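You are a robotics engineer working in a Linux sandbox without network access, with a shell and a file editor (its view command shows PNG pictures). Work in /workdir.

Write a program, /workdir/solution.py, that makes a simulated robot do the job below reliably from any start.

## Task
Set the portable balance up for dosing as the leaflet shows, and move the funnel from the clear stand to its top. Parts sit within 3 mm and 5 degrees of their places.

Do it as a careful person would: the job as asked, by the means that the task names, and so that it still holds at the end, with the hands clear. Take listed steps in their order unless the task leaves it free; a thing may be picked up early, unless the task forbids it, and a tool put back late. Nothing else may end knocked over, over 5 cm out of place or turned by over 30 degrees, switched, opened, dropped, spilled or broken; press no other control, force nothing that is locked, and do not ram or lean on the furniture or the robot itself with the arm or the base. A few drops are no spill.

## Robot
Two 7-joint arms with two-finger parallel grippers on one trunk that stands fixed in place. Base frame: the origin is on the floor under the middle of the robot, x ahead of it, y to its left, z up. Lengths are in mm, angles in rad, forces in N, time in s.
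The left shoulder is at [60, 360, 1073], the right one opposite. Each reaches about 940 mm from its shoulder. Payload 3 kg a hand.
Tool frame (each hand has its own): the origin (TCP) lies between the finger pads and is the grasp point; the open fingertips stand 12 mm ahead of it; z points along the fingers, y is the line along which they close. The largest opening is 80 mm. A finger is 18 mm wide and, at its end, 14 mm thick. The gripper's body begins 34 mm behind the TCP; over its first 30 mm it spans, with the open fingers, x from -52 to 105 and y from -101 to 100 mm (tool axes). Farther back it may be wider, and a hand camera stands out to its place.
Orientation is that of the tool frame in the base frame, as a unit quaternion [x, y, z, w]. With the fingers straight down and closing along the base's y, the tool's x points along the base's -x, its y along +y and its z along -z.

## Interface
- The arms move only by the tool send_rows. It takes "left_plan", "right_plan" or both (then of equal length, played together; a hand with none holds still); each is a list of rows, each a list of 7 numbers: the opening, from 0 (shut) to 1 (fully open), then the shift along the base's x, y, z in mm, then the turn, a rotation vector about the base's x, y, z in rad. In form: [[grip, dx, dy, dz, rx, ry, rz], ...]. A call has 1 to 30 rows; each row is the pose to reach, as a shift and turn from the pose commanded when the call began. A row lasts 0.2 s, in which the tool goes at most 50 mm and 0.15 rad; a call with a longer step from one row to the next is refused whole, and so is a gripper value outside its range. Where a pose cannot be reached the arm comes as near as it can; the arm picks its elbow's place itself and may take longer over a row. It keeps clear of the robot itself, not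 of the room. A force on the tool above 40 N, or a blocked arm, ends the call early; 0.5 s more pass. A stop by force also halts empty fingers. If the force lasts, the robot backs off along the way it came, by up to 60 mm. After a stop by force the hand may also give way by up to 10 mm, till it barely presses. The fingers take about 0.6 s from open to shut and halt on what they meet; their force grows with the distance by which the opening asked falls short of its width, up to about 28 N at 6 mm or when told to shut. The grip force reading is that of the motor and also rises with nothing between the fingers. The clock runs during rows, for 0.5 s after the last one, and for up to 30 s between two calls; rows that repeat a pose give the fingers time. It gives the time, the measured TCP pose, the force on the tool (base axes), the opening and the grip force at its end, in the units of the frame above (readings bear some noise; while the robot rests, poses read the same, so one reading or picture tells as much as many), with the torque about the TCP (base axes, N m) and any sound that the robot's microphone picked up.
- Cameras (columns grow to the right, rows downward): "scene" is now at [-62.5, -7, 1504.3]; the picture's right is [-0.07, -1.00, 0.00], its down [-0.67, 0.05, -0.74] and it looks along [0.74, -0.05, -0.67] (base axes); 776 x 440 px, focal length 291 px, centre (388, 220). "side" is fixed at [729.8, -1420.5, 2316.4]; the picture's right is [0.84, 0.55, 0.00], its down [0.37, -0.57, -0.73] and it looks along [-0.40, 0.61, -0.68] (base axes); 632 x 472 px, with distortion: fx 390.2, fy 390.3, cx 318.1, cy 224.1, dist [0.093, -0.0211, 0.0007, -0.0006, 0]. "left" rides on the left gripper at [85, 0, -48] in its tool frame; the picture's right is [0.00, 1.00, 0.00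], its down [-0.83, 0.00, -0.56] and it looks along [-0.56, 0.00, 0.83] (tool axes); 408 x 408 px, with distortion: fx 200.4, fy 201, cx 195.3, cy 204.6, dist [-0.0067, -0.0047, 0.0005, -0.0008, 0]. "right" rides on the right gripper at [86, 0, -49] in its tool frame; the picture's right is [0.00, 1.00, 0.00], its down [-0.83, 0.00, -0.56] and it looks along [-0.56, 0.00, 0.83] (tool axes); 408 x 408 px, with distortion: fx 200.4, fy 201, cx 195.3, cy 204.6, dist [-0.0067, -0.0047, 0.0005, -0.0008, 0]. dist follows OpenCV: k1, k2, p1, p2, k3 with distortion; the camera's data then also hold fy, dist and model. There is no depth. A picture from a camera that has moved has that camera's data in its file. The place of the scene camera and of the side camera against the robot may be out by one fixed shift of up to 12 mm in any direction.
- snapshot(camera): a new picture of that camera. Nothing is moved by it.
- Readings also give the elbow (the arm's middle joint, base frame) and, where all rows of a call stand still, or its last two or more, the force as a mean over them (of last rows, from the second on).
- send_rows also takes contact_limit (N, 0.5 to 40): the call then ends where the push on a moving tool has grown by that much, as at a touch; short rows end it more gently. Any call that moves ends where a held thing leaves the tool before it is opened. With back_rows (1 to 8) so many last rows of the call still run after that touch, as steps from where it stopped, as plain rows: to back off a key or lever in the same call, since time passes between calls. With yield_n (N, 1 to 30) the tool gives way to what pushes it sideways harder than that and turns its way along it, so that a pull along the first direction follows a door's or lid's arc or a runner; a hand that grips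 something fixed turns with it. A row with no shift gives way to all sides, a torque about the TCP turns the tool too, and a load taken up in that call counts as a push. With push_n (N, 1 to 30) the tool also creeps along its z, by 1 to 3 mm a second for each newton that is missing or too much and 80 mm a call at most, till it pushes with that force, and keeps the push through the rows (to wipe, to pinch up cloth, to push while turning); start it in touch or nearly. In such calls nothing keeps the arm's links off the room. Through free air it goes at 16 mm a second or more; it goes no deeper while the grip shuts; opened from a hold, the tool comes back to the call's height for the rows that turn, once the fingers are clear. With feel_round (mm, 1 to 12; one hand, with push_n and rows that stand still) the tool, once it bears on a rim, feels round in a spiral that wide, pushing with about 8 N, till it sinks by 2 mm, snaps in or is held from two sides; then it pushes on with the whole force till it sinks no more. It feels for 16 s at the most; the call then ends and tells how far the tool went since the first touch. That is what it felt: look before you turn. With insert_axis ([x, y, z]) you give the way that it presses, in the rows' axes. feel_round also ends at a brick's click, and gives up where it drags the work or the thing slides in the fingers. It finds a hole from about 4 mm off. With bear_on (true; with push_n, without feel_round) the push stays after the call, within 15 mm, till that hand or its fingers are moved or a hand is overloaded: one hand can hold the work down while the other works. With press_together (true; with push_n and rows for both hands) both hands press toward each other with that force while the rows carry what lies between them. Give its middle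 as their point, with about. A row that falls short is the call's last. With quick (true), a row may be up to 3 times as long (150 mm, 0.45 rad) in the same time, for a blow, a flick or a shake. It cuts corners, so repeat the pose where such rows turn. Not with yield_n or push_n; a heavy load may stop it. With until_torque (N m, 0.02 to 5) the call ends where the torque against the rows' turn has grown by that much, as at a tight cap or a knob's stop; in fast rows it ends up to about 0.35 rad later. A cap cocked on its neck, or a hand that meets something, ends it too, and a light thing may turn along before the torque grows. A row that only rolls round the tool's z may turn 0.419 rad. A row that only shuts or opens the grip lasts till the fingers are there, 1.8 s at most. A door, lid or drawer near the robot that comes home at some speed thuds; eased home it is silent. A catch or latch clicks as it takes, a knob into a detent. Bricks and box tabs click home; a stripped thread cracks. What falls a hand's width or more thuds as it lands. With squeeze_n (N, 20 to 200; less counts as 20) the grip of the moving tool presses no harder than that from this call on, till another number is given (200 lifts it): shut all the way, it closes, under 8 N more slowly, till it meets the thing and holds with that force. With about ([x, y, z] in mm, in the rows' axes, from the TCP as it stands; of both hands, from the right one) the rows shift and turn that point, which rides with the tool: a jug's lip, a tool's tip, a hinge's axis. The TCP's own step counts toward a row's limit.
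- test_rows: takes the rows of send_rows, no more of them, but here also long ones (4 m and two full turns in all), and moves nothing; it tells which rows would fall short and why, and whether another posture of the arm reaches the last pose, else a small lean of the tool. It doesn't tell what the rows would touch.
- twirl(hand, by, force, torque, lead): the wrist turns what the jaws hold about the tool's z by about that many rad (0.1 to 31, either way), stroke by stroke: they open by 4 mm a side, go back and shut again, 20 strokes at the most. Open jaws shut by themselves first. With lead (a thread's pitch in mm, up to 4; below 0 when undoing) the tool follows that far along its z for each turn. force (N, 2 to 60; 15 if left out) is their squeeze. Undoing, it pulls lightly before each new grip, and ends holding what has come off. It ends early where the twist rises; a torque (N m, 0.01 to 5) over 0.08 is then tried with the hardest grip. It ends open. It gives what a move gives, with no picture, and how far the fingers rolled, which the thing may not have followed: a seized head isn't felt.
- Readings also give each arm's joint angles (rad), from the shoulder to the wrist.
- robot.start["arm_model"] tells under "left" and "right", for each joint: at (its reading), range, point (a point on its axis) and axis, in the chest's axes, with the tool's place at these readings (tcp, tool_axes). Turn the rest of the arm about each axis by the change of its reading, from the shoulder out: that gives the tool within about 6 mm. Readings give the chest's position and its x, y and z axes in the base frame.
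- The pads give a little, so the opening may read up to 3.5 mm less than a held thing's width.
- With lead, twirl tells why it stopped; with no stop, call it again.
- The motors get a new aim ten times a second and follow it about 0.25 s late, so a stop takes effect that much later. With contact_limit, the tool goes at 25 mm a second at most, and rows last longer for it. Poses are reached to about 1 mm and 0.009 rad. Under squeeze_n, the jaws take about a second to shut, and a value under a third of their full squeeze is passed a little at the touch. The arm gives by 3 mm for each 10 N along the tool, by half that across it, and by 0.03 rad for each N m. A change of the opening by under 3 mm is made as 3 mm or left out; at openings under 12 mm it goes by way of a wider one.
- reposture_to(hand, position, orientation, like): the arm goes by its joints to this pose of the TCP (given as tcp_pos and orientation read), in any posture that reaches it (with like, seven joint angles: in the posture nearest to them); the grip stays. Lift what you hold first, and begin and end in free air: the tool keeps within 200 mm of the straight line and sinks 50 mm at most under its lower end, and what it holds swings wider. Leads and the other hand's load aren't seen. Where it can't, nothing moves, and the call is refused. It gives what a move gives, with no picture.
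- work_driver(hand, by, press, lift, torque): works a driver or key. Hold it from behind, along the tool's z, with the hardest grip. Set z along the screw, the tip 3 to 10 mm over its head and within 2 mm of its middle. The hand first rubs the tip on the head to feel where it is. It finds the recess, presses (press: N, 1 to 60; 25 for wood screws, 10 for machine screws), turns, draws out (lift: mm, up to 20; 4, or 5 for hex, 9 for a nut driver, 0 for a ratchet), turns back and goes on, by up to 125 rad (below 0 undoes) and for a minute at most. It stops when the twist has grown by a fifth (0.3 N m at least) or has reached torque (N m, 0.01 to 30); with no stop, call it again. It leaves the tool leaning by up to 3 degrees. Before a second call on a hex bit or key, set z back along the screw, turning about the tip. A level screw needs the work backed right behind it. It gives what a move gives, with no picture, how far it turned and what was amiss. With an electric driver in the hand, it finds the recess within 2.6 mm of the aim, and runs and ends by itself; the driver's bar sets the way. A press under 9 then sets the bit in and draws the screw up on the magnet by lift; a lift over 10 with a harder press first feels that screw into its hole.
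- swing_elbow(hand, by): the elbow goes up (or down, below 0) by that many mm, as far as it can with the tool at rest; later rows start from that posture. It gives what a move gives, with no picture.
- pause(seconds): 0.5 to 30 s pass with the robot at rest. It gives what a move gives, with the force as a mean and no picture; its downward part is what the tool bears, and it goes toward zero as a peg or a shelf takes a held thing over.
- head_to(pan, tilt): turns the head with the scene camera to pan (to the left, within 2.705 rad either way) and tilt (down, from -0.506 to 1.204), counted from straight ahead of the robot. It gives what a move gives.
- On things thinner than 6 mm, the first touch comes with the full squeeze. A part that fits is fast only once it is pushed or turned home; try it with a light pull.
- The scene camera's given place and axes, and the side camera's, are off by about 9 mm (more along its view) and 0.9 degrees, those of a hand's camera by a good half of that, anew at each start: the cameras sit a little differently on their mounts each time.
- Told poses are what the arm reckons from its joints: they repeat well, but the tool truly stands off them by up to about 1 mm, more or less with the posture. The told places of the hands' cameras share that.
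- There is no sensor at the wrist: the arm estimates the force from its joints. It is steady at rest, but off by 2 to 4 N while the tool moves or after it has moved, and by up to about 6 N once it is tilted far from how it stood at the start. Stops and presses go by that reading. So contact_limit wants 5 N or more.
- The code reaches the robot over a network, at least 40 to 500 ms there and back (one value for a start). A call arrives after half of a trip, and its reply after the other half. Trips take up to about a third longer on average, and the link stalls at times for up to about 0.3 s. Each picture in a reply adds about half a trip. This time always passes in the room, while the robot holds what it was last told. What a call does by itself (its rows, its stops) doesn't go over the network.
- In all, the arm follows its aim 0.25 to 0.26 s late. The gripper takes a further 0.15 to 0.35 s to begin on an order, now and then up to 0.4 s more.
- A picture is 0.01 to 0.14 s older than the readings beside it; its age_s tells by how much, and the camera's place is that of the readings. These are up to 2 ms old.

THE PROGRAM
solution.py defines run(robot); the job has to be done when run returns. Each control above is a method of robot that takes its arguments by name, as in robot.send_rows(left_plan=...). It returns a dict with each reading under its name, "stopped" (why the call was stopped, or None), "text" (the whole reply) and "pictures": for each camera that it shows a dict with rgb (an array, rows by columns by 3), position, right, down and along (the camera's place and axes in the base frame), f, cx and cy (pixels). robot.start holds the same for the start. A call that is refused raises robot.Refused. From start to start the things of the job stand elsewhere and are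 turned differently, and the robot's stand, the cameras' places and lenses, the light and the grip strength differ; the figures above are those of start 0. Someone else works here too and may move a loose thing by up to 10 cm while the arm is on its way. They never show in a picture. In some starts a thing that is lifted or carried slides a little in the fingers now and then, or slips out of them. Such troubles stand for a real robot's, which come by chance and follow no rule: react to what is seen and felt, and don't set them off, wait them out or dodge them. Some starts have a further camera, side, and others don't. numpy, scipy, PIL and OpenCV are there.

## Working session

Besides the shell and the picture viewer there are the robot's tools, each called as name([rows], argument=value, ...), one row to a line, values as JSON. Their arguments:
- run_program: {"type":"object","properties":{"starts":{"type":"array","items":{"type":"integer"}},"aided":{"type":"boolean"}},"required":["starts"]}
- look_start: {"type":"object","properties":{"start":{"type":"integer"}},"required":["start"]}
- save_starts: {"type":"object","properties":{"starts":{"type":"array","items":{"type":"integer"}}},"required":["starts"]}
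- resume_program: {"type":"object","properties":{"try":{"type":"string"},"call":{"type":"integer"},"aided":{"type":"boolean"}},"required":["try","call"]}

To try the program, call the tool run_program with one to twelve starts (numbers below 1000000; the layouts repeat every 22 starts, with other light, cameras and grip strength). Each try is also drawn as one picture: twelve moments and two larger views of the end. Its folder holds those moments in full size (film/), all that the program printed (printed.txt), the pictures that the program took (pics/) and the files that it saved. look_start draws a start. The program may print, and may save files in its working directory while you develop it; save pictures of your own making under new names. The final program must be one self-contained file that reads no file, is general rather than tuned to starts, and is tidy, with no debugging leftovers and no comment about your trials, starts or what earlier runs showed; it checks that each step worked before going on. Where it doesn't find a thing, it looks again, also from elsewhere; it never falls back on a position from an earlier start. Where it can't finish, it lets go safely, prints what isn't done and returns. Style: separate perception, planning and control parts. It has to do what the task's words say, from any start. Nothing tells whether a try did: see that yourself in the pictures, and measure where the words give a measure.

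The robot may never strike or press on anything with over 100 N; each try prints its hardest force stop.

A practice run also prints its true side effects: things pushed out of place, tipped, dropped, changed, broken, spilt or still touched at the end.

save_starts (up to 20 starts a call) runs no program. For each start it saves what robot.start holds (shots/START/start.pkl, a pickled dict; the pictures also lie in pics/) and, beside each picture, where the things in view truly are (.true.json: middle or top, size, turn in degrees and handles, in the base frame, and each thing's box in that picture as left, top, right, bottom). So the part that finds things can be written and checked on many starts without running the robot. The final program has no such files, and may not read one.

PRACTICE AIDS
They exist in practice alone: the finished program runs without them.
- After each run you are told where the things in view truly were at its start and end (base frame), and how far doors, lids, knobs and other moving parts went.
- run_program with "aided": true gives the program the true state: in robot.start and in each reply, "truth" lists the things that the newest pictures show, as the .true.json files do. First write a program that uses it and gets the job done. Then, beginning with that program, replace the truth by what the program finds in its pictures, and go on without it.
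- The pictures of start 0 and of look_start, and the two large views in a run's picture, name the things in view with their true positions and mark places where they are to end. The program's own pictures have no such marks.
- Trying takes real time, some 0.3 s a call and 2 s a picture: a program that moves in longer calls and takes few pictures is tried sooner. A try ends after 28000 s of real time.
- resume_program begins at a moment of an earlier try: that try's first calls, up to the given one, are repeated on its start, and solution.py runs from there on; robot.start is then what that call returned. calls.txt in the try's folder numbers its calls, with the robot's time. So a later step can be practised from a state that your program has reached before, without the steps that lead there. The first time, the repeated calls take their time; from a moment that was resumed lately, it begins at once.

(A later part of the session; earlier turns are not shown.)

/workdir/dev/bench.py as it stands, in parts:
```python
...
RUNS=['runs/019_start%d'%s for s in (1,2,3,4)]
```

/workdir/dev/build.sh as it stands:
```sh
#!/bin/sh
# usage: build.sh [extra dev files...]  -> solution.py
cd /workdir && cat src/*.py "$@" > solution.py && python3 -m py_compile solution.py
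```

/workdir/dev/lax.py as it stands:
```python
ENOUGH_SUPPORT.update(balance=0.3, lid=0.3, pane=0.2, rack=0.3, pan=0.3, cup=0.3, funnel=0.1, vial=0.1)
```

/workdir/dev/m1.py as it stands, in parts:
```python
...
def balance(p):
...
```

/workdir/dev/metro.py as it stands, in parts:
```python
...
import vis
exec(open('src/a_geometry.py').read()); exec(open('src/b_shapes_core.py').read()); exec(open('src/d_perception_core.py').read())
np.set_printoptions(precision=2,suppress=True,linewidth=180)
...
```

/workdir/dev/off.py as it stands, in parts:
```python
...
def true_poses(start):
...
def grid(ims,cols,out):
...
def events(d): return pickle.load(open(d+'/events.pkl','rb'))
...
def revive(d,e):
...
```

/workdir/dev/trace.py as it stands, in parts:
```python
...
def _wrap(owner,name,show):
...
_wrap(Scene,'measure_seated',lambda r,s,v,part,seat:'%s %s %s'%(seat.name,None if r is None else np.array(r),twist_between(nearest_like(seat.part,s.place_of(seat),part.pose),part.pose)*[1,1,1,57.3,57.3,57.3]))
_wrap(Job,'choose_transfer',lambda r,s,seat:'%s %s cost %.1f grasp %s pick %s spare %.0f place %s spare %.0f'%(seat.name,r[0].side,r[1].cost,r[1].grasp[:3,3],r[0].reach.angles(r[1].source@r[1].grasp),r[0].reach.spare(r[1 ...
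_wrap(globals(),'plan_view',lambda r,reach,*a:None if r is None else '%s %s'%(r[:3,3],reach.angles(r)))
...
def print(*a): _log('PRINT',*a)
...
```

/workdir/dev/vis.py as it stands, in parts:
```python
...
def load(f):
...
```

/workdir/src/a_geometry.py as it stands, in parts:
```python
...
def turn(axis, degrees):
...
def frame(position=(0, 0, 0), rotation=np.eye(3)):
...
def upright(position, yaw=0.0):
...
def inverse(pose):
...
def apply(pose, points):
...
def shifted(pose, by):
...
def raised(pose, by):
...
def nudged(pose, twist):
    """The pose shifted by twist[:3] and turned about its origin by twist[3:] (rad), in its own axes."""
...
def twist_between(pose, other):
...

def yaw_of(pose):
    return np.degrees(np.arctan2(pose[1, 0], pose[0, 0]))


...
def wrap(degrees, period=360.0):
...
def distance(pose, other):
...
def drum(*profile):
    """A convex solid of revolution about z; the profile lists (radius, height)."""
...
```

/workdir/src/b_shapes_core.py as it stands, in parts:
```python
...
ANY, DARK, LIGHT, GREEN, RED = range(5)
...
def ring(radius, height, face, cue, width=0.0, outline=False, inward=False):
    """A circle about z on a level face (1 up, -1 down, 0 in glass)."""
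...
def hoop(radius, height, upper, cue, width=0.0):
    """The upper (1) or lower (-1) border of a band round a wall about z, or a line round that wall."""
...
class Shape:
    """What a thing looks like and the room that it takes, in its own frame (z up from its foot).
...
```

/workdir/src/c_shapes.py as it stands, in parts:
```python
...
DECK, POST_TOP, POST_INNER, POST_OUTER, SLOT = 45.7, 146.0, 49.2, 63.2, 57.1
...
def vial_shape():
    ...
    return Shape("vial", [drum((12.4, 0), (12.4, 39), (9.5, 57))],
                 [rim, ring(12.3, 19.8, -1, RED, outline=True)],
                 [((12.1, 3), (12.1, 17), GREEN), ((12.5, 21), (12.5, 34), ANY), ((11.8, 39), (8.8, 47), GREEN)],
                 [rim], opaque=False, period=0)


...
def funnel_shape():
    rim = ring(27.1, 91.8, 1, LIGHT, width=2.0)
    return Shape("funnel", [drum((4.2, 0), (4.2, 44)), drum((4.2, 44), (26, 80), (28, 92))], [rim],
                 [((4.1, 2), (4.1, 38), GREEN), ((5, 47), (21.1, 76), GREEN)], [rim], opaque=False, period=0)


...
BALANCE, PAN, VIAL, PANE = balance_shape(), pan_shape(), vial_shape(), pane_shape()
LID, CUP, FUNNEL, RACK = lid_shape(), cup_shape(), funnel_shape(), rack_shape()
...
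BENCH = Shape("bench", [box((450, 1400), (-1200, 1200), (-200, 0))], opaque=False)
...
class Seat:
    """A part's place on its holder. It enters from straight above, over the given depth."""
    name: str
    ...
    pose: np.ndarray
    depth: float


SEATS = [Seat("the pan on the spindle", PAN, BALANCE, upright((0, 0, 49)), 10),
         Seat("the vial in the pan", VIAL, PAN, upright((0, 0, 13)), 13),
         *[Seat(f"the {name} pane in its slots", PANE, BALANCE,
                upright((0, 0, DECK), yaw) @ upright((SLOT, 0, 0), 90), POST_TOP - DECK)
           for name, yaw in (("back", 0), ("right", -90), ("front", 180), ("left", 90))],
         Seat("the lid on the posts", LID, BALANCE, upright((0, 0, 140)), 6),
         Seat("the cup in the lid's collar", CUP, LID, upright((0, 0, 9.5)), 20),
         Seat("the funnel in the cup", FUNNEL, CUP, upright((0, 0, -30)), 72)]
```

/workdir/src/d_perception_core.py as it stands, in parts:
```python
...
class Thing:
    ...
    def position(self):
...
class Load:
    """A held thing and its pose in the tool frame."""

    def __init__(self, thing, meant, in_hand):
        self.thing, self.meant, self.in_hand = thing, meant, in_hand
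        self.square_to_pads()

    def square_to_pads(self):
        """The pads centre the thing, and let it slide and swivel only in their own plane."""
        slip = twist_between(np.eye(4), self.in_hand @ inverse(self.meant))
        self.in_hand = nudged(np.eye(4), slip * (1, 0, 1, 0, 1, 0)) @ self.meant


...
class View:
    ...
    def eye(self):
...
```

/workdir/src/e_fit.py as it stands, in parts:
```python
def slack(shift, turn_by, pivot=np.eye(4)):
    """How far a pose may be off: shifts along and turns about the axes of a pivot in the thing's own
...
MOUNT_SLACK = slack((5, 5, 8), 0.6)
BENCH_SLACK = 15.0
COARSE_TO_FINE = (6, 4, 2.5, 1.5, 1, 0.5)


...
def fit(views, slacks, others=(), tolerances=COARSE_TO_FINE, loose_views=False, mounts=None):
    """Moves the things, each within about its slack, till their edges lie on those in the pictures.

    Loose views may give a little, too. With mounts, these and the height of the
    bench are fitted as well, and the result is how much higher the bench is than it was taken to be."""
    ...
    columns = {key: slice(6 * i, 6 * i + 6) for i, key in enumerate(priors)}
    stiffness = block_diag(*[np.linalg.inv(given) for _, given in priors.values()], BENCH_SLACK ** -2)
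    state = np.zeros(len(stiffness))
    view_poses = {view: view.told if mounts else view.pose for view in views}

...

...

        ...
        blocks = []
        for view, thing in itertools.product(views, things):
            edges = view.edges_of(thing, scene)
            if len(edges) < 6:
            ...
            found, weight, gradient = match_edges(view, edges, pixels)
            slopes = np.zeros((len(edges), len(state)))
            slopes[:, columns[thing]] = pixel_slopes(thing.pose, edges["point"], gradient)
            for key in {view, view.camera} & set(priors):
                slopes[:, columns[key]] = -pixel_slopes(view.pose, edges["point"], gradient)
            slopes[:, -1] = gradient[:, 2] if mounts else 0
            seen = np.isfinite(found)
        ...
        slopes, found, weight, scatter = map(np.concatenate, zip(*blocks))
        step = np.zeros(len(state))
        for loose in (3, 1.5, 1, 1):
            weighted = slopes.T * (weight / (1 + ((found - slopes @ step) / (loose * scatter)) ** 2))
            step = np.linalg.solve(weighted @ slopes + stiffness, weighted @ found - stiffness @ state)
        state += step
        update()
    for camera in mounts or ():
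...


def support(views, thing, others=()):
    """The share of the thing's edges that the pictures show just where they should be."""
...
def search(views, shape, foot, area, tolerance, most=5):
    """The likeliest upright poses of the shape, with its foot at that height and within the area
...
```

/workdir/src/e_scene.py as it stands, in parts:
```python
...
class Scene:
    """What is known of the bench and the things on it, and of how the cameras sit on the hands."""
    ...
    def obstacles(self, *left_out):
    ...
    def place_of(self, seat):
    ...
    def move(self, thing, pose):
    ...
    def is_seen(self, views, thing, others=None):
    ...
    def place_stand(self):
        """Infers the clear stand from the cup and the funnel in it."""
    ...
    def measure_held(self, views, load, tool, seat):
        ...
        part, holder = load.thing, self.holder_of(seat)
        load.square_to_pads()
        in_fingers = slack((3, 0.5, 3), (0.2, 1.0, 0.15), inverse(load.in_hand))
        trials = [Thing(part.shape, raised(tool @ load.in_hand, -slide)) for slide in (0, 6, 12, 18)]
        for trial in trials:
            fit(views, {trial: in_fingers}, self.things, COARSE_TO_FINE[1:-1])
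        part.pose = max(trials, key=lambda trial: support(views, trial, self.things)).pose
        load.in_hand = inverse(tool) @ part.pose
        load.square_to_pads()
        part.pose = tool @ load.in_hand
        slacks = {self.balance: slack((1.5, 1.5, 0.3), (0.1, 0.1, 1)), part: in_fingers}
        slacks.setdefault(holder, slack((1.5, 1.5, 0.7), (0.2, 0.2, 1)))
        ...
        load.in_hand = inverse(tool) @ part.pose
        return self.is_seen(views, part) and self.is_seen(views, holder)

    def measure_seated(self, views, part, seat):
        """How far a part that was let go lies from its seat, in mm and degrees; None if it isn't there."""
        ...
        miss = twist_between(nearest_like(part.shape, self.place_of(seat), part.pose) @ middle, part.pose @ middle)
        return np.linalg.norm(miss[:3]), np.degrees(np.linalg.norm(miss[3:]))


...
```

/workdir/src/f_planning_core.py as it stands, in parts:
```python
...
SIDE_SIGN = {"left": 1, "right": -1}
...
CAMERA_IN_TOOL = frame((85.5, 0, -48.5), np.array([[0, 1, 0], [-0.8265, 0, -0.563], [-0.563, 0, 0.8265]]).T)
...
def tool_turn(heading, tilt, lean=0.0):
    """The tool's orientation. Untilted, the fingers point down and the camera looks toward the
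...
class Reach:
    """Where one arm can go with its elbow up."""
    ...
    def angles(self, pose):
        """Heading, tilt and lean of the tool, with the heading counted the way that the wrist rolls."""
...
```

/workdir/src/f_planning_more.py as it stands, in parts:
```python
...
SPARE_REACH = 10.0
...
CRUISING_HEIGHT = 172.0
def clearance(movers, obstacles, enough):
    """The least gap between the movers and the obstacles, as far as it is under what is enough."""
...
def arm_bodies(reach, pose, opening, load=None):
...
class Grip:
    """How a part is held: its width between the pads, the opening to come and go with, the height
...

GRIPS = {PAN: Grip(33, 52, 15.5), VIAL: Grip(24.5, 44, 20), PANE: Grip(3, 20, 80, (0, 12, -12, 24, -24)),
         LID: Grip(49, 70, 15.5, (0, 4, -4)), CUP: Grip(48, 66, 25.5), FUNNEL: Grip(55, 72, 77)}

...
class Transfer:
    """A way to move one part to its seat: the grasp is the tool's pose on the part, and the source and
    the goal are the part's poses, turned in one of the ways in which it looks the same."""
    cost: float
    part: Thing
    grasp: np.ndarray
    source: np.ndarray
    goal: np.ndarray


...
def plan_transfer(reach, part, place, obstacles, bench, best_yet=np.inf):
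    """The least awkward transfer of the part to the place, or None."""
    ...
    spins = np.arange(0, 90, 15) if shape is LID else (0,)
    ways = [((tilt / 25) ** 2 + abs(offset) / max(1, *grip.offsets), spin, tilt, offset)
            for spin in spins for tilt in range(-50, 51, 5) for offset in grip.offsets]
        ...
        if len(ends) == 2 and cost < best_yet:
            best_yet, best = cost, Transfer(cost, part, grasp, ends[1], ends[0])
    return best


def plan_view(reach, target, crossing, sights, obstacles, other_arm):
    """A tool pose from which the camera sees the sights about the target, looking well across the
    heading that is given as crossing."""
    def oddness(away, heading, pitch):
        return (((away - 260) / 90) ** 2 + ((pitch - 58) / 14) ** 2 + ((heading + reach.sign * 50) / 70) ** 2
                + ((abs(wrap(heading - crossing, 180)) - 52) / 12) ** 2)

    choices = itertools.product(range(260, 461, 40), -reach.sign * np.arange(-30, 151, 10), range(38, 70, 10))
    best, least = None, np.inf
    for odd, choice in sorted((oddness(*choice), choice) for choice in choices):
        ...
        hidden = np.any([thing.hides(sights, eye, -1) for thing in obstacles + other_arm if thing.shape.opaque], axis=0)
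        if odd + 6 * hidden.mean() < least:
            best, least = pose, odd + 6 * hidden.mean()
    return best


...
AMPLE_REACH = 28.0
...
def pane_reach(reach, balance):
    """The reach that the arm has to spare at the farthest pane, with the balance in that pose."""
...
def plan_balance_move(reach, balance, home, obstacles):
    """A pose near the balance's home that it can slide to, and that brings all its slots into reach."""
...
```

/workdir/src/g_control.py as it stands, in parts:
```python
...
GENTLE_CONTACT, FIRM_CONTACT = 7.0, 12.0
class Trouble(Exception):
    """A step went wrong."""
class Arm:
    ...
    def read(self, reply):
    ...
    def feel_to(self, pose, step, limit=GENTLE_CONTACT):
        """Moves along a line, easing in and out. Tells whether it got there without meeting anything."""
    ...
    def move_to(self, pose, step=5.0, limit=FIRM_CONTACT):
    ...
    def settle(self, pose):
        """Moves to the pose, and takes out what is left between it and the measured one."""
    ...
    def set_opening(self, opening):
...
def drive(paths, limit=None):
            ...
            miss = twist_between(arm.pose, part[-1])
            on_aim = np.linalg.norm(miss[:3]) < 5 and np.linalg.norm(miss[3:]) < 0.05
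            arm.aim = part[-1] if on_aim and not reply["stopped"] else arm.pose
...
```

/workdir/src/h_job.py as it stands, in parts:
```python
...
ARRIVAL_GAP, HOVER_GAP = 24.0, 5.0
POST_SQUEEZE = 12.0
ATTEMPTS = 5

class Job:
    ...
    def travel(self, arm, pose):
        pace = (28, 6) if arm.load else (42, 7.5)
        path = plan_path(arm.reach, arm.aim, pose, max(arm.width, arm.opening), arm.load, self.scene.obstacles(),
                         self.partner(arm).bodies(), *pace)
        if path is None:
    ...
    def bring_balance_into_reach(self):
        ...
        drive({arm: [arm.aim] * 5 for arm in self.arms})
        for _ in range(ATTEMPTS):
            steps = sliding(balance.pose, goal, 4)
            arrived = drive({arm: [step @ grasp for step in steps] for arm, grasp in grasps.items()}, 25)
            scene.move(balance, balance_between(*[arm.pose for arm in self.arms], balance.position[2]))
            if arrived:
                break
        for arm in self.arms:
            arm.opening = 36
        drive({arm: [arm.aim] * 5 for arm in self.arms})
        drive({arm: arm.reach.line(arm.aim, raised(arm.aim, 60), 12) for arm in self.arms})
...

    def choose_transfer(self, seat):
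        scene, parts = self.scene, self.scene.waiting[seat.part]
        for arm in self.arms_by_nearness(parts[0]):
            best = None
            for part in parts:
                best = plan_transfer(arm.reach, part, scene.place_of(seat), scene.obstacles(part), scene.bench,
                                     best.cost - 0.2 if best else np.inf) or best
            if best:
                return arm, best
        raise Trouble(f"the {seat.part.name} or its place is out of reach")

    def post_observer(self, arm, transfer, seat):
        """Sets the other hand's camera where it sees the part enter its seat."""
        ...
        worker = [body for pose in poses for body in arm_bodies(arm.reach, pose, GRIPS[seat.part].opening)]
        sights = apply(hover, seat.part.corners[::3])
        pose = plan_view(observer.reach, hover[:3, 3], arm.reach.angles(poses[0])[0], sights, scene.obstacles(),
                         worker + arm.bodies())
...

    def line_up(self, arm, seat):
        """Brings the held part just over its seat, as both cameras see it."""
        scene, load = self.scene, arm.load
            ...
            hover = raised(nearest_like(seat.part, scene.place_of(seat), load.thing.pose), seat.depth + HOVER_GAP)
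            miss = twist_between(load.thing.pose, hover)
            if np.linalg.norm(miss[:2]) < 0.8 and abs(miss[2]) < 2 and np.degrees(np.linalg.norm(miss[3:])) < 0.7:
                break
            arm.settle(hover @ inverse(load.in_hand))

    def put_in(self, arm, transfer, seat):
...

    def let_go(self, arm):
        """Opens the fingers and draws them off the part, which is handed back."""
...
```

View /workdir/v/a.png

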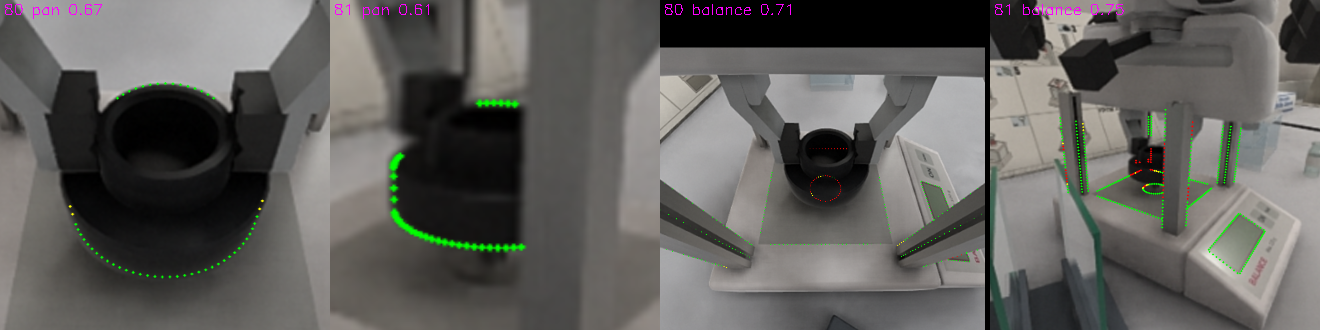

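```bash
cd /workdir && python3 - <<'E'
def sub(p,*pairs):
    s=open(p).read()
    for a,b in pairs:
        assert s.count(a)==1,(p,a,s.count(a))
        s=s.replace(a,b)
    open(p,'w').write(s)
open('dev/sub.py','w').write('''def sub(p,*pairs):
    s=open(p).read()
    for a,b in pairs:
        assert s.count(a)==1,(p,a,s.count(a))
        s=s.replace(a,b)
    open(p,'w').write(s)
''')
sub('src/c_shapes.py',
('''                 [rim, ring(12.3, 19.8, -1, RED, outline=True)],
                 [((12.1, 3), (12.1, 17), GREEN), ((12.5, 21), (12.5, 34), ANY), ((11.8, 39), (8.8, 47), GREEN)],
''','''                 [rim, ring(7.5, 57.3, 1, LIGHT, inward=True), hoop(12.4, 35.3, 1, ANY),
                  hoop(12.4, 19.7, -1, ANY), hoop(11.5, 0.5, -1, ANY)],
                 [((12.2, 3), (12.2, 17), ANY), ((12.5, 21), (12.5, 34), ANY),
                  ((12.3, 39), (9.3, 47), ANY), ((9.3, 48), (9.3, 56), ANY)],
'''),
('''    return Shape("funnel", [drum((4.2, 0), (4.2, 44)), drum((4.2, 44), (26, 80), (28, 92))], [rim],
                 [((4.1, 2), (4.1, 38), GREEN), ((5, 47), (21.1, 76), GREEN)], [rim], opaque=False, period=0)
''','''    return Shape("funnel", [drum((5, 0), (5, 42)), drum((5, 42), (28, 86), (28, 92))],
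                 [rim, hoop(27.3, 89.3, -1, LIGHT), *2 * [hoop(5, 0.2, -1, ANY)]],
                 [((5, 2), (5, 36), ANY), ((6.6, 45), (24.9, 80), DARK)], [rim], opaque=False, period=0)
'''))
sub('src/e_fit.py',
('''BENCH_SLACK = 15.0
''','''BENCH_SLACK = 15.0
EDGE_BIAS = 0.4
'''),
('''            slopes = np.zeros((len(edges), len(state)))
''','''            slopes = np.zeros((len(edges), len(stiffness)))
            slopes[:, len(state) + i] = edges["width"] == 0
'''),
('''            slopes[:, -1] = gradient''','''            slopes[:, len(state) - 1] = gradient'''),
('''        for view, thing in itertools.product(views, things):
''','''        for i, (view, thing) in enumerate(sightings):
'''),
('''    stiffness = block_diag(*[np.linalg.inv(given) for _, given in priors.values()], BENCH_SLACK ** -2)
    state = np.zeros(len(stiffness))
''','''    sightings = list(itertools.product(views, things))
    stiffness = block_diag(*[np.linalg.inv(given) for _, given in priors.values()], BENCH_SLACK ** -2,
                           np.eye(len(sightings)) / EDGE_BIAS ** 2)
    state = np.zeros(6 * len(priors) + 1)
'''),
('''        step = np.zeros(len(state))
''','''        step, pull = np.zeros(len(stiffness)), stiffness[:, :len(state)] @ state
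'''),
('''weighted @ found - stiffness @ state)
        state += step
''','''weighted @ found - pull)
        state += step[:len(state)]
'''),
('''    Loose views may give a little, too. With mounts,''','''    Blur may make a thing look a little too large or too small in each view, which is allowed for.
    Loose views may give a little, too. With mounts,'''))
E
cat >> dev/bench.py <<'E'
def relative(dirs,name,shape=None,verbose=False):
    """error of the held part's foot relative to its holder, after a joint fit"""
    R=[]; rng=np.random.default_rng(0)
    for d in dirs:
        EV=events(d); L=open(d+'/log.txt').read().split('\n'); S=[(i,l) for i,l in enumerate(L) if l.split(' ')[1:2]==['is_seen']]; r=[]
        for k,(e,(i,l)) in enumerate(zip(EV,S)):
            if e['things'][0][0]!=name or len(e['views'])!=2 or 'measure_held '+name not in L[i+2] or 'err' not in l or 'err' not in L[i+1]: continue
            errs=[np.array(re.search(r'err \[([^\]]*)\]',x).group(1).split(),float) for x in (l,L[i+1])]
            views,things=revive(d,e)
            for v in views: v.pose=v.told@e['mounts'][v.camera]
            part=things[0]; part.shape=shape or part.shape; holder=next(t for t in things[1:] if t.shape.name==L[i+1].split()[2]); bal=next(t for t in things if t.shape is BALANCE)
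            mid=lambda t:apply(t.pose,(-30,0,73) if t.shape is BALANCE else t.shape.height/2*Z)
            true=[mid(part)-errs[0],mid(holder)-errs[1]]; tool=views[0].told@inverse(CAMERA_IN_TOOL)
            part.pose=shifted(part.pose,errs[1]-errs[0])
            sl={bal:slack((1.5,1.5,0.3),(0.1,0.1,1)),part:slack((3,0.5,3),(0.2,0.5,0.15),inverse(part.pose)@tool)}; sl.setdefault(holder,slack((1.5,1.5,0.7),(0.2,0.2,1)))
            fit(views,sl,things,COARSE_TO_FINE[1:],True)
            r.append(((mid(part)-true[0])-(mid(holder)-true[1]))@turn(Z,yaw_of(tool)))
        if r: R.append(np.mean(r,0)); verbose and print(d,len(r),np.mean(r,0).round(1),np.std(r,0).round(1))
    print(name,'tool x,y,z mean',np.mean(R,0).round(2),'rms',np.sqrt(np.mean(np.square(R),0)).round(2))
E
cat > dev/t1.py <<'E'
exec(open('/workdir/dev/bench.py').read())
for EDGE_BIAS in (0.01,0.4):
    for nm in ('pan','vial','cup','funnel'): relative(RUNS,nm,verbose=nm=='pan')
E
python3 dev/t1.py
```

```text
runs/019_start1 3 [-0.6  0.9 -0.1] [0.2 0.4 0.5]
runs/019_start2 19 [-1.5 -0.5 -0.8] [0.6 0.2 0.4]
runs/019_start3 3 [-0.5 -0.3 -0.1] [0.4 0.1 0.2]
runs/019_start4 3 [-0.3  0.5 -0.6] [0.4 0.1 0.2]
pan tool x,y,z mean [-0.73  0.16 -0.4 ] rms [0.85 0.59 0.5 ]
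vial tool x,y,z mean [ 0.97 -0.26  0.43] rms [1.   0.39 0.65]
cup tool x,y,z mean [ 0.07 -0.    0.23] rms [0.31 0.32 0.34]
funnel tool x,y,z mean [0.24 0.19 1.18] rms [0.49 0.87 1.2 ]
runs/019_start1 3 [-0.5  0.9 -0. ] [0.2 0.4 0.5]
runs/019_start2 19 [-1.2 -0.5 -0.5] [0.5 0.2 0.4]
runs/019_start3 3 [-0.5 -0.3 -0.1] [0.3 0.1 0.2]
runs/019_start4 3 [-0.2  0.5 -0.5] [0.4 0.1 0.1]
pan tool x,y,z mean [-0.63  0.16 -0.29] rms [0.73 0.59 0.37]
vial tool x,y,z mean [ 0.7  -0.29  0.41] rms [0.73 0.39 0.59]
cup tool x,y,z mean [ 0.04 -0.02  0.2 ] rms [0.29 0.32 0.32]
funnel tool x,y,z mean [0.2  0.16 1.36] rms [0.22 0.84 1.39]
```

```bash
cd /workdir && python3 - <<'E'
exec(open('dev/sub.py').read())
sub('src/c_shapes.py',
('''    """A part's place on its holder. It enters from straight above, over the given depth."""''',
 '''    """A part's place on its holder. It enters from straight above, over the given depth, when it is
    lined up within the play (mm and degrees)."""'''),
('''    depth: float
''','''    depth: float
    play: tuple
'''),
('upright((0, 0, 49)), 10)','upright((0, 0, 49)), 6, (0.6, 1.5))'),
('upright((0, 0, 13)), 13)','upright((0, 0, 14)), 12, (0.9, 1.5))'),
('90), POST_TOP - DECK)','90), POST_TOP - DECK, (0.8, 0.7))'),
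('upright((0, 0, 140)), 6)','upright((0, 0, 140)), 6, (0.8, 0.8))'),
('upright((0, 0, 9.5)), 20)','upright((0, 0, 10)), 19, (0.8, 1.5))'),
('upright((0, 0, -30)), 72)','upright((0, 0, -27)), 69, (1.5, 2.0))'))
sub('src/d_perception_core.py',
('''        self.square_to_pads()

    def square_to_pads(self):
        """The pads centre the thing, and let it slide and swivel only in their own plane."""
        slip = twist_between(np.eye(4), self.in_hand @ inverse(self.meant))
        self.in_hand = nudged(np.eye(4), slip * (1, 0, 1, 0, 1, 0)) @ self.meant
''','''        self.taken = self.in_hand = self.between_pads(in_hand)

    def between_pads(self, in_hand):
        """The pads centre the thing, and let it slide and swivel only in their own plane."""
        slip = twist_between(np.eye(4), in_hand @ inverse(self.meant))
        return nudged(np.eye(4), slip * (1, 0, 1, 0, 1, 0)) @ self.meant
'''),
('''self.thing, self.meant, self.in_hand = thing, meant, in_hand''','''self.thing, self.meant = thing, meant'''),
('''"""A held thing and its pose in the tool frame."""''','''"""A held thing and its pose in the tool frame: as it was meant, as it was taken, and now."""'''))
sub('src/e_scene.py',
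('''        load.square_to_pads()
        in_fingers = slack((3, 0.5, 3), (0.2, 1.0, 0.15), inverse(load.in_hand))
        trials = [Thing(part.shape, raised(tool @ load.in_hand, -slide)) for slide in (0, 6, 12, 18)]
''','''        in_fingers = slack((2, 0.5, 3), (0.2, 0.6, 0.15), inverse(load.taken))
        trials = [Thing(part.shape, raised(tool @ load.taken, -slide)) for slide in (0, 5, 10, 15, 20)]
'''),
('''        part.pose = max(trials, key=lambda trial: support(views, trial, self.things)).pose
        load.in_hand = inverse(tool) @ part.pose
        load.square_to_pads()
        part.pose = tool @ load.in_hand
''','''        best = max(trials, key=lambda trial: support(views, trial, self.things))
        part.pose = tool @ load.between_pads(inverse(tool) @ best.pose)
'''),
('self.is_seen(views, holder)','self.is_seen(views, holder, self.things + [part])'))
sub('src/f_planning_more.py',
('''    """A tool pose from which the camera sees the sights about the target, looking well across the
    heading that is given as crossing."""
    def oddness(away, heading, pitch):
        return (((away - 260) / 90) ** 2 + ((pitch - 58) / 14) ** 2 + ((heading + reach.sign * 50) / 70) ** 2
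                + ((abs(wrap(heading - crossing, 180)) - 52) / 12) ** 2)

    choices = itertools.product(range(260, 461, 40), -reach.sign * np.arange(-30, 151, 10), range(38, 70, 10))
''','''    """A tool pose from which the camera sees the sights about the target, looking well across the
    heading that is given as crossing."""
    def oddness(away, heading, pitch):
        return (((away - 240) / 90) ** 2 + ((pitch - 60) / 18) ** 2 + ((heading + reach.sign * 50) / 80) ** 2
                + (max(65 - abs(wrap(heading - crossing, 180)), 0) / 15) ** 2)

    choices = itertools.product(range(220, 461, 40), -reach.sign * np.arange(-40, 151, 8), range(40, 81, 10))
'''),
('''        if odd + 6 * hidden.mean() < least:
            best, least = pose, odd + 6 * hidden.mean()
''','''        cost = odd + 15 * hidden.mean()
        if cost < least:
            best, least = pose, cost
'''))
sub('src/g_control.py',
('np.linalg.norm(miss[:3]) < 5 and np.linalg.norm(miss[3:]) < 0.05','np.linalg.norm(miss[:3]) < 12 and np.linalg.norm(miss[3:]) < 0.08'))
sub('src/h_job.py',
('''        pace = (28, 6) if arm.load else (42, 7.5)
''','''        pace = (28, 6) if arm.load else (42, 7.5)
        arm.aim = arm.pose
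'''),
('''        sights = apply(hover, seat.part.corners[::3])
''','''        sights = apply(hover, np.vstack([solid.skin for solid in seat.part.solids]))
        sights = sights[sights[:, 2] < poses[0][2, 3] - 10]
'''),
('''            if np.linalg.norm(miss[:2]) < 0.8 and abs(miss[2]) < 2 and np.degrees(np.linalg.norm(miss[3:])) < 0.7:
                break
            arm.settle(hover @ inverse(load.in_hand))
''','''            if abs(miss[2]) < 2 and (np.linalg.norm(miss[:2]), np.degrees(np.linalg.norm(miss[3:]))) <= np.array(seat.play):
                break
            arm.settle(hover @ inverse(load.in_hand))
'''.replace('''abs(miss[2]) < 2 and (np.linalg.norm(miss[:2]), np.degrees(np.linalg.norm(miss[3:]))) <= np.array(seat.play)''','''np.less(sizes(miss * (1, 1, 0.3, 1, 1, 1)), seat.play).all()''')),
('''        for _ in range(ATTEMPTS):
            self.line_up(arm, seat)
            top = arm.aim
            if arm.feel_to(raised(top, -min(height(), HOVER_GAP + 8)), 1.5) and height() > 1:
                arm.feel_to(raised(arm.aim, -height()), 3, 10)
            if height() < min(seat.depth / 2, 8):
                return
            arm.move_to(top)
''','''        for aside in SIDESTEPS:
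            self.line_up(arm, seat, aside)
            top = arm.aim
            if arm.feel_to(raised(top, -min(height(), HOVER_GAP + 8)), 1.5) and height() > 1:
                arm.feel_to(raised(arm.aim, -height()), 3, 10)
            if height() < min(seat.depth / 2.4, 5):
                return
            arm.move_to(top)
'''),
('''    def line_up(self, arm, seat):
        """Brings the held part just over its seat, as both cameras see it."""''','''    def line_up(self, arm, seat, aside):
        """Brings the held part just over its seat, as both cameras see it, and then aside by a little."""'''),
('''            miss = twist_between(load.thing.pose, hover)
''','''            hover = shifted(hover, aside)
            miss = twist_between(load.thing.pose, hover)
'''),
('''POST_SQUEEZE = 12.0
''','''# Where a part is tried when it does not enter its seat: twice in the middle, then all round it.
SIDESTEPS = 2 * [0 * X] + [turn(Z, bearing) @ (1.2 * X) for bearing in (0, 180, 60, 240, 120, 300)]
POST_SQUEEZE = 12.0
'''))
sub('src/a_geometry.py',
('''def yaw_of(''','''def sizes(twist):
    """How far a twist shifts and how far it turns."""
    return np.linalg.norm(twist[:3]), np.degrees(np.linalg.norm(twist[3:]))


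def yaw_of('''))
sub('src/e_scene.py',('return np.linalg.norm(miss[:3]), np.degrees(np.linalg.norm(miss[3:]))','return sizes(miss)'))
E
cat > dev/t_plan.py <<'E'
exec(open('/workdir/dev/off.py').read())
class A:
    def __init__(s,side): s.side=side; s.reach=Reach(side,(60,360*SIDE_SIGN[side],1073)); s.pose=frame((500,SIDE_SIGN[side]*330,1025),tool_turn(0,0))
    def bodies(s): return arm_bodies(s.reach,s.pose,80)
for s in map(int,sys.argv[1:]):
    T=true_poses(s); j=Job.__new__(Job); j.arms=[A('left'),A('right')]; sc=j.scene=Scene(); V=[]
    j.travel=lambda arm,pose:V.append((arm,pose))
    for sh,ps in T.items():
        for t,p in zip(sc.waiting[sh],ps): t.pose=p
    sc.place_stand(); home=sc.balance.pose; out=[]; t0=time.time()
    for seat in SEATS:
        reach=j.arms[0].reach; spare=pane_reach(reach,sc.balance.pose)
        if sc.waiting[PANE] and seat.part is not VIAL and spare<=AMPLE_REACH-8:
            g=plan_balance_move(reach,sc.balance,home,[t for t in sc.obstacles(sc.balance,*sc.seated.values()) if t.shape is not BENCH])
            if pane_reach(reach,g)>=max(spare+5,AMPLE_REACH-8 if sc.waiting[PAN] else SPARE_REACH):
                sc.move(sc.balance,g); out.append('B%d/%.0f'%(yaw_of(g),pane_reach(reach,g)))
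        try: arm,tr=j.choose_transfer(seat); j.post_observer(arm,tr,seat)
        except Trouble as e: out.append('FAIL(%s)'%e); tr=Transfer(0,sc.waiting[seat.part][0],None,None,sc.place_of(seat))
        else:
            h=arm.reach.angles(tr.goal@tr.grasp); o=V[-1][0].reach.angles(V[-1][1])
            out.append('%s%s%.0f(%.0f,%.0f|%.0f)'%(seat.part.name[:2],arm.side[0].upper(),tr.cost,*h[:2],abs(wrap(h[0]-o[0],180))))
        sc.waiting[seat.part].remove(tr.part); tr.part.pose=tr.goal; sc.seated[seat]=tr.part
    print(s,*out,'%.0fs'%(time.time()-t0))
E
nproc; seq 0 21 | xargs -P 8 -n 1 python3 dev/t_plan.py | sort -n
```

```text
2
0 B15/24 paR0(15,-0|71) viR1(15,-0|63) paL4(-75,35|65) paL4(15,30|81) paL0(-75,5|65) paL0(15,5|81) liL2(-30,25|62) cuR2(-0,10|48) fuR0(-0,10|64) 104s
1 B17/28 paR0(18,5|74) viR1(18,5|58) paL4(-73,35|68) paL3(18,35|78) paL1(-73,5|75) paL1(-163,-10|86) liL1(3,25|85) cuR2(17,15|49) fuR0(2,10|82) 100s
2 B15/27 paR0(15,5|71) viR1(15,5|63) paL4(-75,35|65) paL3(15,35|81) paL1(-75,5|65) paL0(15,5|81) liL4(-180,-35|88) cuR2(-0,5|48) fuR0(-0,10|64) 104s
3 B17/28 paR0(18,5|67) viR1(18,5|58) paL3(-73,35|68) paL3(18,35|78) paL0(-73,5|75) paL0(17,5|63) liL0(-13,15|61) cuR2(2,10|50) fuR0(2,10|82) 102s
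4 B17/28 paR0(18,5|74) viR1(18,5|58) paL3(-73,35|68) paL3(18,30|78) paL0(-73,5|75) paL0(17,5|63) liL0(2,15|62) cuR2(2,10|50) fuR0(2,10|82) 96s
5 B17/28 paR0(18,5|74) viR1(18,5|58) paL4(-72,30|68) paL4(18,30|78) paL1(-73,5|75) paL0(17,5|63) liL2(32,25|64) cuR2(2,10|50) fuR0(2,10|82) 104s
6 B17/28 paR0(18,5|74) viR1(18,5|58) paL4(-73,35|68) paL3(18,35|78) paL1(-73,5|75) paL0(17,5|63) liL2(3,25|85) cuR4(17,25|49) fuR0(2,10|82) 106s
7 paR2(180,-10|88) viR1(-0,10|32) B15/27 paL4(-75,35|65) paL3(15,35|81) paL0(-75,5|65) paL0(15,5|81) liL1(-15,15|69) cuR4(15,30|47) fuR1(-0,25|84) 103s
8 B17/28 FAIL(the pan or its place is out of reach) viR1(18,5|58) paL4(-73,35|68) paL4(18,35|78) paL1(-73,5|75) paL0(17,5|63) FAIL(the lid or its place is out of reach) cuR2(2,10|50) fuR0(2,10|82) 98s
9 B17/28 paR0(18,5|74) viR2(18,15|67) paL3(-73,35|68) paL3(18,30|78) paL1(-73,5|75) paL0(17,5|63) liL2(3,25|85) cuR2(2,10|50) fuR0(2,10|82) 94s
10 B17/28 paR0(18,5|74) viR1(18,10|58) paL3(-73,35|68) paL3(18,35|78) paL1(-73,5|75) paL0(17,5|63) liL2(3,25|85) cuR2(17,15|49) fuR0(2,10|82) 94s
11 B17/28 paR0(18,5|74) viR1(18,5|58) paL3(-73,35|68) paL3(18,35|78) paL0(-73,5|75) paL2(17,25|87) liL8(-162,-45|78) cuR4(17,20|50) fuR0(2,10|82) 94s
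12 B17/28 paR0(18,5|74) viR1(18,10|58) paL3(-73,35|68) paL3(18,35|78) paL1(-73,5|75) paL1(17,5|79) liL1(-13,25|87) cuR2(2,10|50) fuR0(2,10|82) 94s
13 B17/28 paR0(18,5|74) viR1(18,5|58) paL3(-73,35|68) paL3(18,35|78) paL1(-73,5|75) paL0(17,5|63) liL1(2,20|62) cuR2(17,15|49) fuR0(2,10|82) 92s
14 B17/28 paR0(18,5|74) viR1(18,10|67) paL3(-73,35|68) paL3(18,30|78) paL1(-73,5|75) paL0(17,5|63) liL4(-148,-35|64) cuR2(2,10|50) fuR0(2,10|82) 98s
15 B17/28 paR0(18,5|74) viR1(18,5|58) paL3(-73,35|68) paL4(18,35|78) paL1(-73,5|75) paL0(17,5|63) liL3(18,25|78) cuR2(18,15|50) fuR0(2,10|82) 95s
16 B17/28 paR0(18,5|90) viR1(18,5|58) paL3(-73,35|68) paL4(18,30|78) paL1(-73,5|75) paL0(17,5|63) liL1(-13,15|61) cuR2(2,10|50) fuR0(2,10|82) 74s
17 B17/28 paR2(-73,-5|33) viR1(17,5|57) paL3(-73,35|60) paL3(18,35|78) paL1(-73,5|75) paL0(17,5|63) liL4(-163,-35|78) cuR2(2,10|50) fuR0(2,10|82) 73s
18 B17/28 paR0(18,5|74) viR1(18,5|58) paL4(-73,35|68) paL3(18,35|78) paL1(-73,5|75) paL0(17,5|63) liL5(-148,-40|64) cuR2(2,10|50) fuR0(2,10|82) 73s
19 B17/28 paR0(18,5|90) viR1(18,5|58) paL4(-72,30|68) paL3(18,35|78) paL1(-73,10|75) paL1(-163,-15|86) liL1(18,25|78) cuR2(2,10|50) fuR0(2,10|82) 71s
20 B15/24 paR0(15,-0|71) viR1(15,-0|63) paL4(-75,35|65) paL4(15,35|81) paL0(-75,5|65) paL0(15,5|81) liL0(-15,15|69) FAIL(the cup or its place is out of reach) fuR1(-0,25|84) 72s
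21 B17/28 paR0(18,5|74) viR1(18,5|58) paL3(-73,35|68) paL3(18,35|78) paL1(-73,5|75) paL0(17,5|63) liL12(-148,-50|64) cuR2(2,10|50) fuR0(2,10|82) 73s
```

```bash
cd /workdir && dev/build.sh dev/lax.py dev/trace.py && python3 - <<'E'
exec(open('/workdir/dev/off.py').read())
ims=[]
for s in (8,20,21):
    T=true_poses(s); print(s,{sh.name:(*ps[0][:2,3].round(),round(yaw_of(ps[0]))) for sh,ps in T.items() if sh is not PANE}.__repr__().replace('np.float64',''))
    im=np.full((330,420,3),255,np.uint8); sc=Scene()
    for sh,ps in T.items():
        for t,p in zip(sc.waiting[sh],ps): t.pose=p
    sc.place_stand()
    for t in sc.things:
        for so in t.shape.solids:
            p=apply(t.pose,so.corners); q=np.c_[210-p[:,1]*0.42,330-(p[:,0]-450)*0.42*1.0-40]
            cv2.polylines(im,[cv2.convexHull(q.astype(np.int32))],True,(0,0,0),1)
        cv2.putText(im,t.shape.name[:3],(int(210-t.position[1]*.42),int(290-(t.position[0]-450)*.42)),0,0.35,(255,0,0))
    ims.append(im)
grid(ims,3,'v/a.png')
E
```

```text
8 {'pan': ((848.0), (-216.0), -114), 'vial': ((622.0), (-266.0), -67), 'lid': ((926.0), (174.0), -100), 'cup': ((811.0), (-316.0), -99), 'funnel': ((801.0), (-385.0), -99), 'rack': ((674.0), (196.0), 32), 'balance': ((810.0), (-50.0), 0)}
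20 {'pan': ((757.0), (-271.0), -88), 'vial': ((776.0), (-332.0), -115), 'lid': ((801.0), (125.0), -86), 'cup': ((945.0), (-205.0), -126), 'funnel': ((903.0), (-262.0), -126), 'rack': ((645.0), (155.0), -4), 'balance': ((810.0), (-50.0), 0)}
21 {'pan': ((607.0), (-105.0), -106), 'vial': ((604.0), (-284.0), -95), 'lid': ((932.0), (215.0), -99), 'cup': ((822.0), (-199.0), -94), 'funnel': ((817.0), (-269.0), -94), 'rack': ((706.0), (234.0), 15), 'balance': ((810.0), (-50.0), 0)}
```

View /workdir/v/a.png

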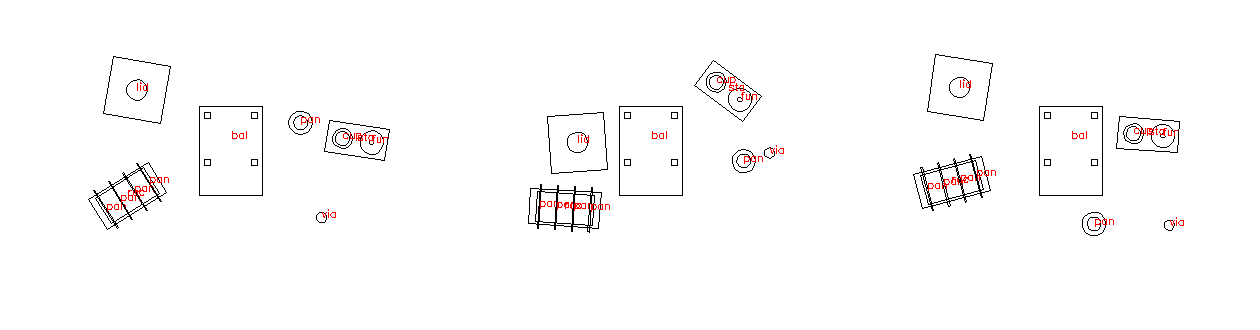

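```bash
cd /workdir && python3 - <<'E'
exec(open('/workdir/dev/off.py').read())
R={}
for s in range(22):
    for t in truth(s):
        c=t['centre']
        if c[0]<1150 and abs(c[1])<800 and c[2]>700: R.setdefault(t['name'],[]).append([*c,*t['size']] if 'size' in t else c)
for k,v in R.items():
    v=np.array(v); print(k[:28],len(v),v[:,:2].min(0).round(),v[:,:2].max(0).round(),v[0,3:].round())
E
```

```text
black vial pan 22 [ 607. -271.] [ 848. -105.] [56. 56. 26.]
dosing vial 22 [ 604. -381.] [ 825. -205.] [25. 25. 57.]
glass pane 88 [625.  72.] [737. 310.] [106.   3.  98.]
shield lid 22 [801. 125.] [932. 243.] [136. 136.  30.]
black funnel cup 22 [ 809. -316.] [ 945. -194.] [48. 48. 42.]
powder funnel 22 [ 801. -385.] [ 909. -260.] [56. 56. 92.]
pane rack 22 [631. 132.] [723. 254.] [168.  84.  28.]
clear stand 18 [ 809. -345.] [ 902. -229.] [144.  76.  84.]
portable balance 18 [780. -50.] [780. -50.] [152. 212. 146.]
```

```bash
cd /workdir && python3 - <<'E'
exec(open('dev/sub.py').read())
sub('src/f_planning_more.py',
('LID: Grip(49, 70, 15.5, (0, 4, -4)), CUP: Grip(48, 66, 25.5), FUNNEL: Grip(55, 72, 77)}',
 'LID: Grip(49, 70, 15.5, ROUND_OFFSETS), CUP: Grip(48, 66, 25.5, ROUND_OFFSETS), FUNNEL: Grip(55, 72, 77)}'),
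('GRIPS = {PAN','ROUND_OFFSETS = (0, 4, -4, 8, -8, 11, -11)\nGRIPS = {PAN'),
('''    cost: float
    part: Thing
''','''    cost: float
    reach: Reach
    part: Thing
'''),
('''"""A way to move one part to its seat: the grasp''','''"""A way for one arm to move one part: the grasp'''),
('''(tilt / 25) ** 2 + abs(offset) / max(1, *grip.offsets), spin''','''(tilt / 25) ** 2 + (offset / (24 if shape is PANE else 4)) ** 2, spin'''),
('Transfer(cost, part, grasp','Transfer(cost, reach, part, grasp'),
('''def plan_view(''','''def best_transfer(reaches, parts, place, scene):
    """The best transfer of one of the parts to the place, by the nearer arm if it can; or None."""
    best = None
    for reach in sorted(reaches, key=lambda reach: np.linalg.norm(reach.shoulder - parts[0].position)):
        for part in parts:
            best = plan_transfer(reach, part, place, scene.obstacles(part), scene.bench,
                                 best.cost - 0.2 if best else np.inf) or best
        if best:
            break
    return best


def plan_halfway(reaches, part, place, scene):
    """A transfer to a free spot on the bench from which the part can be taken on to the place, or None."""
    beside = [thing for thing in scene.obstacles(part) if thing.shape is not BENCH]
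    spots = [Thing(part.shape, upright((x, y, scene.bench), yaw_of(part.pose)))
             for x in range(610, 771, 40) for y in range(-380, 301, 40)]
    spots = [spot for spot in spots if clearance([spot], beside, 30) >= 30]
    for spot in sorted(spots, key=lambda spot: distance(spot.pose, part.pose))[:12]:
        first = best_transfer(reaches, [part], spot.pose, scene)
        if first and any(plan_transfer(reach, spot, place, scene.obstacles(part), scene.bench) for reach in reaches):
            return first
    return None


def plan_view('''))
s=open('src/h_job.py').read()
a=s.index('    def choose_transfer'); b=s.index('    def post_observer')
s=s[:a]+'''    def choose_transfer(self, seat):
        """A transfer of a part to the seat or else halfway to it, and whether it goes the whole way."""
        scene, reaches = self.scene, [arm.reach for arm in self.arms]
        parts, place = scene.waiting[seat.part], scene.place_of(seat)
        direct = best_transfer(reaches, parts, place, scene)
        transfer = direct or (seat.part in STANDS_ALONE and plan_halfway(reaches, parts[0], place, scene))
        if not transfer:
            raise Trouble(f"the {seat.part.name} or its place is out of reach")
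        return transfer, bool(direct)

'''+s[b:]
a=s.index('    def let_go'); b=s.index('    def do(')
s=s[:a]+'''    def set_down(self, arm, place):
        """Puts the held part down by feel, where it waits again."""
        in_hand = arm.load.in_hand
        self.rise(arm)
        self.travel(arm, raised(place, self.scene.bench + CRUISING_HEIGHT - place[2, 3]) @ inverse(in_hand))
        arm.move_to(raised(place, 30 + (arm.load.thing.shape is PANE) * 10) @ inverse(in_hand), 10)
        arm.feel_to(place @ inverse(in_hand), 3)
        part = self.let_go(arm)
        part.pose = upright((*part.position[:2], place[2, 3]), yaw_of(part.pose))
        self.scene.waiting[part.shape].append(part)
        self.rise(arm)

    def let_go(self, arm):
        """Opens the fingers and draws them off the part, which is handed back."""
        load, arm.load = arm.load, None
        part, grip = load.thing, GRIPS[load.thing.shape]
        part.pose = arm.pose @ load.in_hand
        arm.set_opening(grip.opening)
        arm.feel_to(raised(arm.aim, part.shape.height - grip.tips + 35), 5, FIRM_CONTACT)
        return part

    def recover(self, arm, transfer):
        """Frees the hand after a step went wrong, and finds out where the part is now."""
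        scene, part = self.scene, transfer.part
        if arm.load and not arm.lost_load:
            self.set_down(arm, transfer.source)
        arm.load = None
        if part not in scene.waiting[part.shape]:
            part.pose = transfer.source
            scene.waiting[part.shape].append(part)
        arm.set_opening(GRIPS[part.shape].opening)
        self.rise(arm)
        self.find_again(arm, part, [self.look(arm)])

    def mount(self, seat):
        for _ in range(ATTEMPTS):
            transfer, whole_way = self.choose_transfer(seat)
            arm = next(arm for arm in self.arms if arm.reach is transfer.reach)
            try:
                if not whole_way:
                    self.park(self.partner(arm))
                    self.pick_up(arm, transfer)
                    self.set_down(arm, transfer.goal)
                    continue
                self.post_observer(arm, transfer, seat)
                self.pick_up(arm, transfer)
                self.put_in(arm, transfer, seat)
                part = self.let_go(arm)
            except Trouble as trouble:
                print(f"Trying again, as {trouble}.")
                self.recover(arm, transfer)
                continue
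            miss = self.scene.measure_seated([self.look(arm), self.look(self.partner(arm))], part, seat)
            self.scene.seated[seat] = part
            self.rise(arm)
            return
        raise Trouble(f"could not take the {seat.part.name}")

'''+s[b:]
s=s.replace('POST_SQUEEZE = 12.0\n','STANDS_ALONE = (PAN, VIAL, LID, CUP)\nPOST_SQUEEZE = 12.0\n')
open('src/h_job.py','w').write(s)
sub('dev/trace.py',("""_wrap(Job,'choose_transfer',lambda r,s,seat:'%s %s cost""","""_wrap(Job,'choose_transfer',lambda r,s,seat:_ct((next(a for a in s.arms if a.reach is r[0].reach),r[0]),seat)+' whole %s'%r[1])
_ct=(lambda r,seat:'%s %s cost"""))
sub('dev/t_plan.py',('''try: arm,tr=j.choose_transfer(seat); j.post_observer(arm,tr,seat)''','''try:
            tr,whole=j.choose_transfer(seat)
            if not whole: out.append('HALF%.0f%s'%(tr.cost,tr.goal[:2,3])); tr.part.pose=tr.goal; tr,whole=j.choose_transfer(seat)
            arm=next(a for a in j.arms if a.reach is tr.reach); j.post_observer(arm,tr,seat)'''),
("'%s%s%.0f(%.0f,%.0f|%.0f)'%(seat.part.name[:2],arm.side[0].upper(),tr.cost,*h[:2],","'%s%s%.0f(%.0f,%.0f,o%.0f|%.0f)'%(seat.part.name[:2],arm.side[0].upper(),tr.cost,*h[:2],np.hypot(*tr.grasp[:2,3]),"))
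E
echo 8 20 21 11 | xargs -P 2 -n 1 python3 dev/t_plan.py | sort -n
```

```text
8 B17/28 HALF4[ 770. -180.] paR0(18,5,o0|74) viR1(18,5,o0|58) paL3(-73,35,o14|68) paL3(18,35,o14|78) paL1(-73,5,o0|75) paL0(17,5,o0|63) liL10(-162,-40,o10|78) cuR2(2,10,o1|50) fuR0(2,10,o1|82) 25s
11 B17/28 paR0(18,5,o0|74) viR1(18,5,o0|58) paL3(-73,35,o14|68) paL3(18,35,o14|78) paL0(-73,5,o0|75) paL2(17,25,o25|87) liL8(-162,-45,o6|78) cuR4(17,20,o1|50) fuR0(2,10,o1|82) 21s
21 B17/28 paR0(18,5,o0|74) viR1(18,5,o0|58) paL3(-73,35,o14|68) paL3(18,35,o14|78) paL1(-73,5,o0|75) paL0(17,5,o0|63) liL10(-162,-40,o10|78) cuR2(2,10,o1|50) fuR0(2,10,o1|82) 22sTraceback (most recent call last):
  File "/workdir/dev/t_plan.py", line 18, in <module>
    tr,whole=j.choose_transfer(seat)
             ~~~~~~~~~~~~~~~~~^^^^^^
  File "<string>", line 1422, in choose_transfer
Trouble: the cup or its place is out of reach

During handling of the above exception, another exception occurred:

Traceback (most recent call last):
  File "/workdir/dev/t_plan.py", line 21, in <module>
    except Trouble as e: out.append('FAIL(%s)'%e); tr=Transfer(0,sc.waiting[seat.part][0],None,None,sc.place_of(seat))
                                                      ~~~~~~~~^^^^^^^^^^^^^^^^^^^^^^^^^^^^^^^^^^^^^^^^^^^^^^^^^^^^^^^^
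TypeError: Transfer.__init__() missing 1 required positional argument: 'goal'
```

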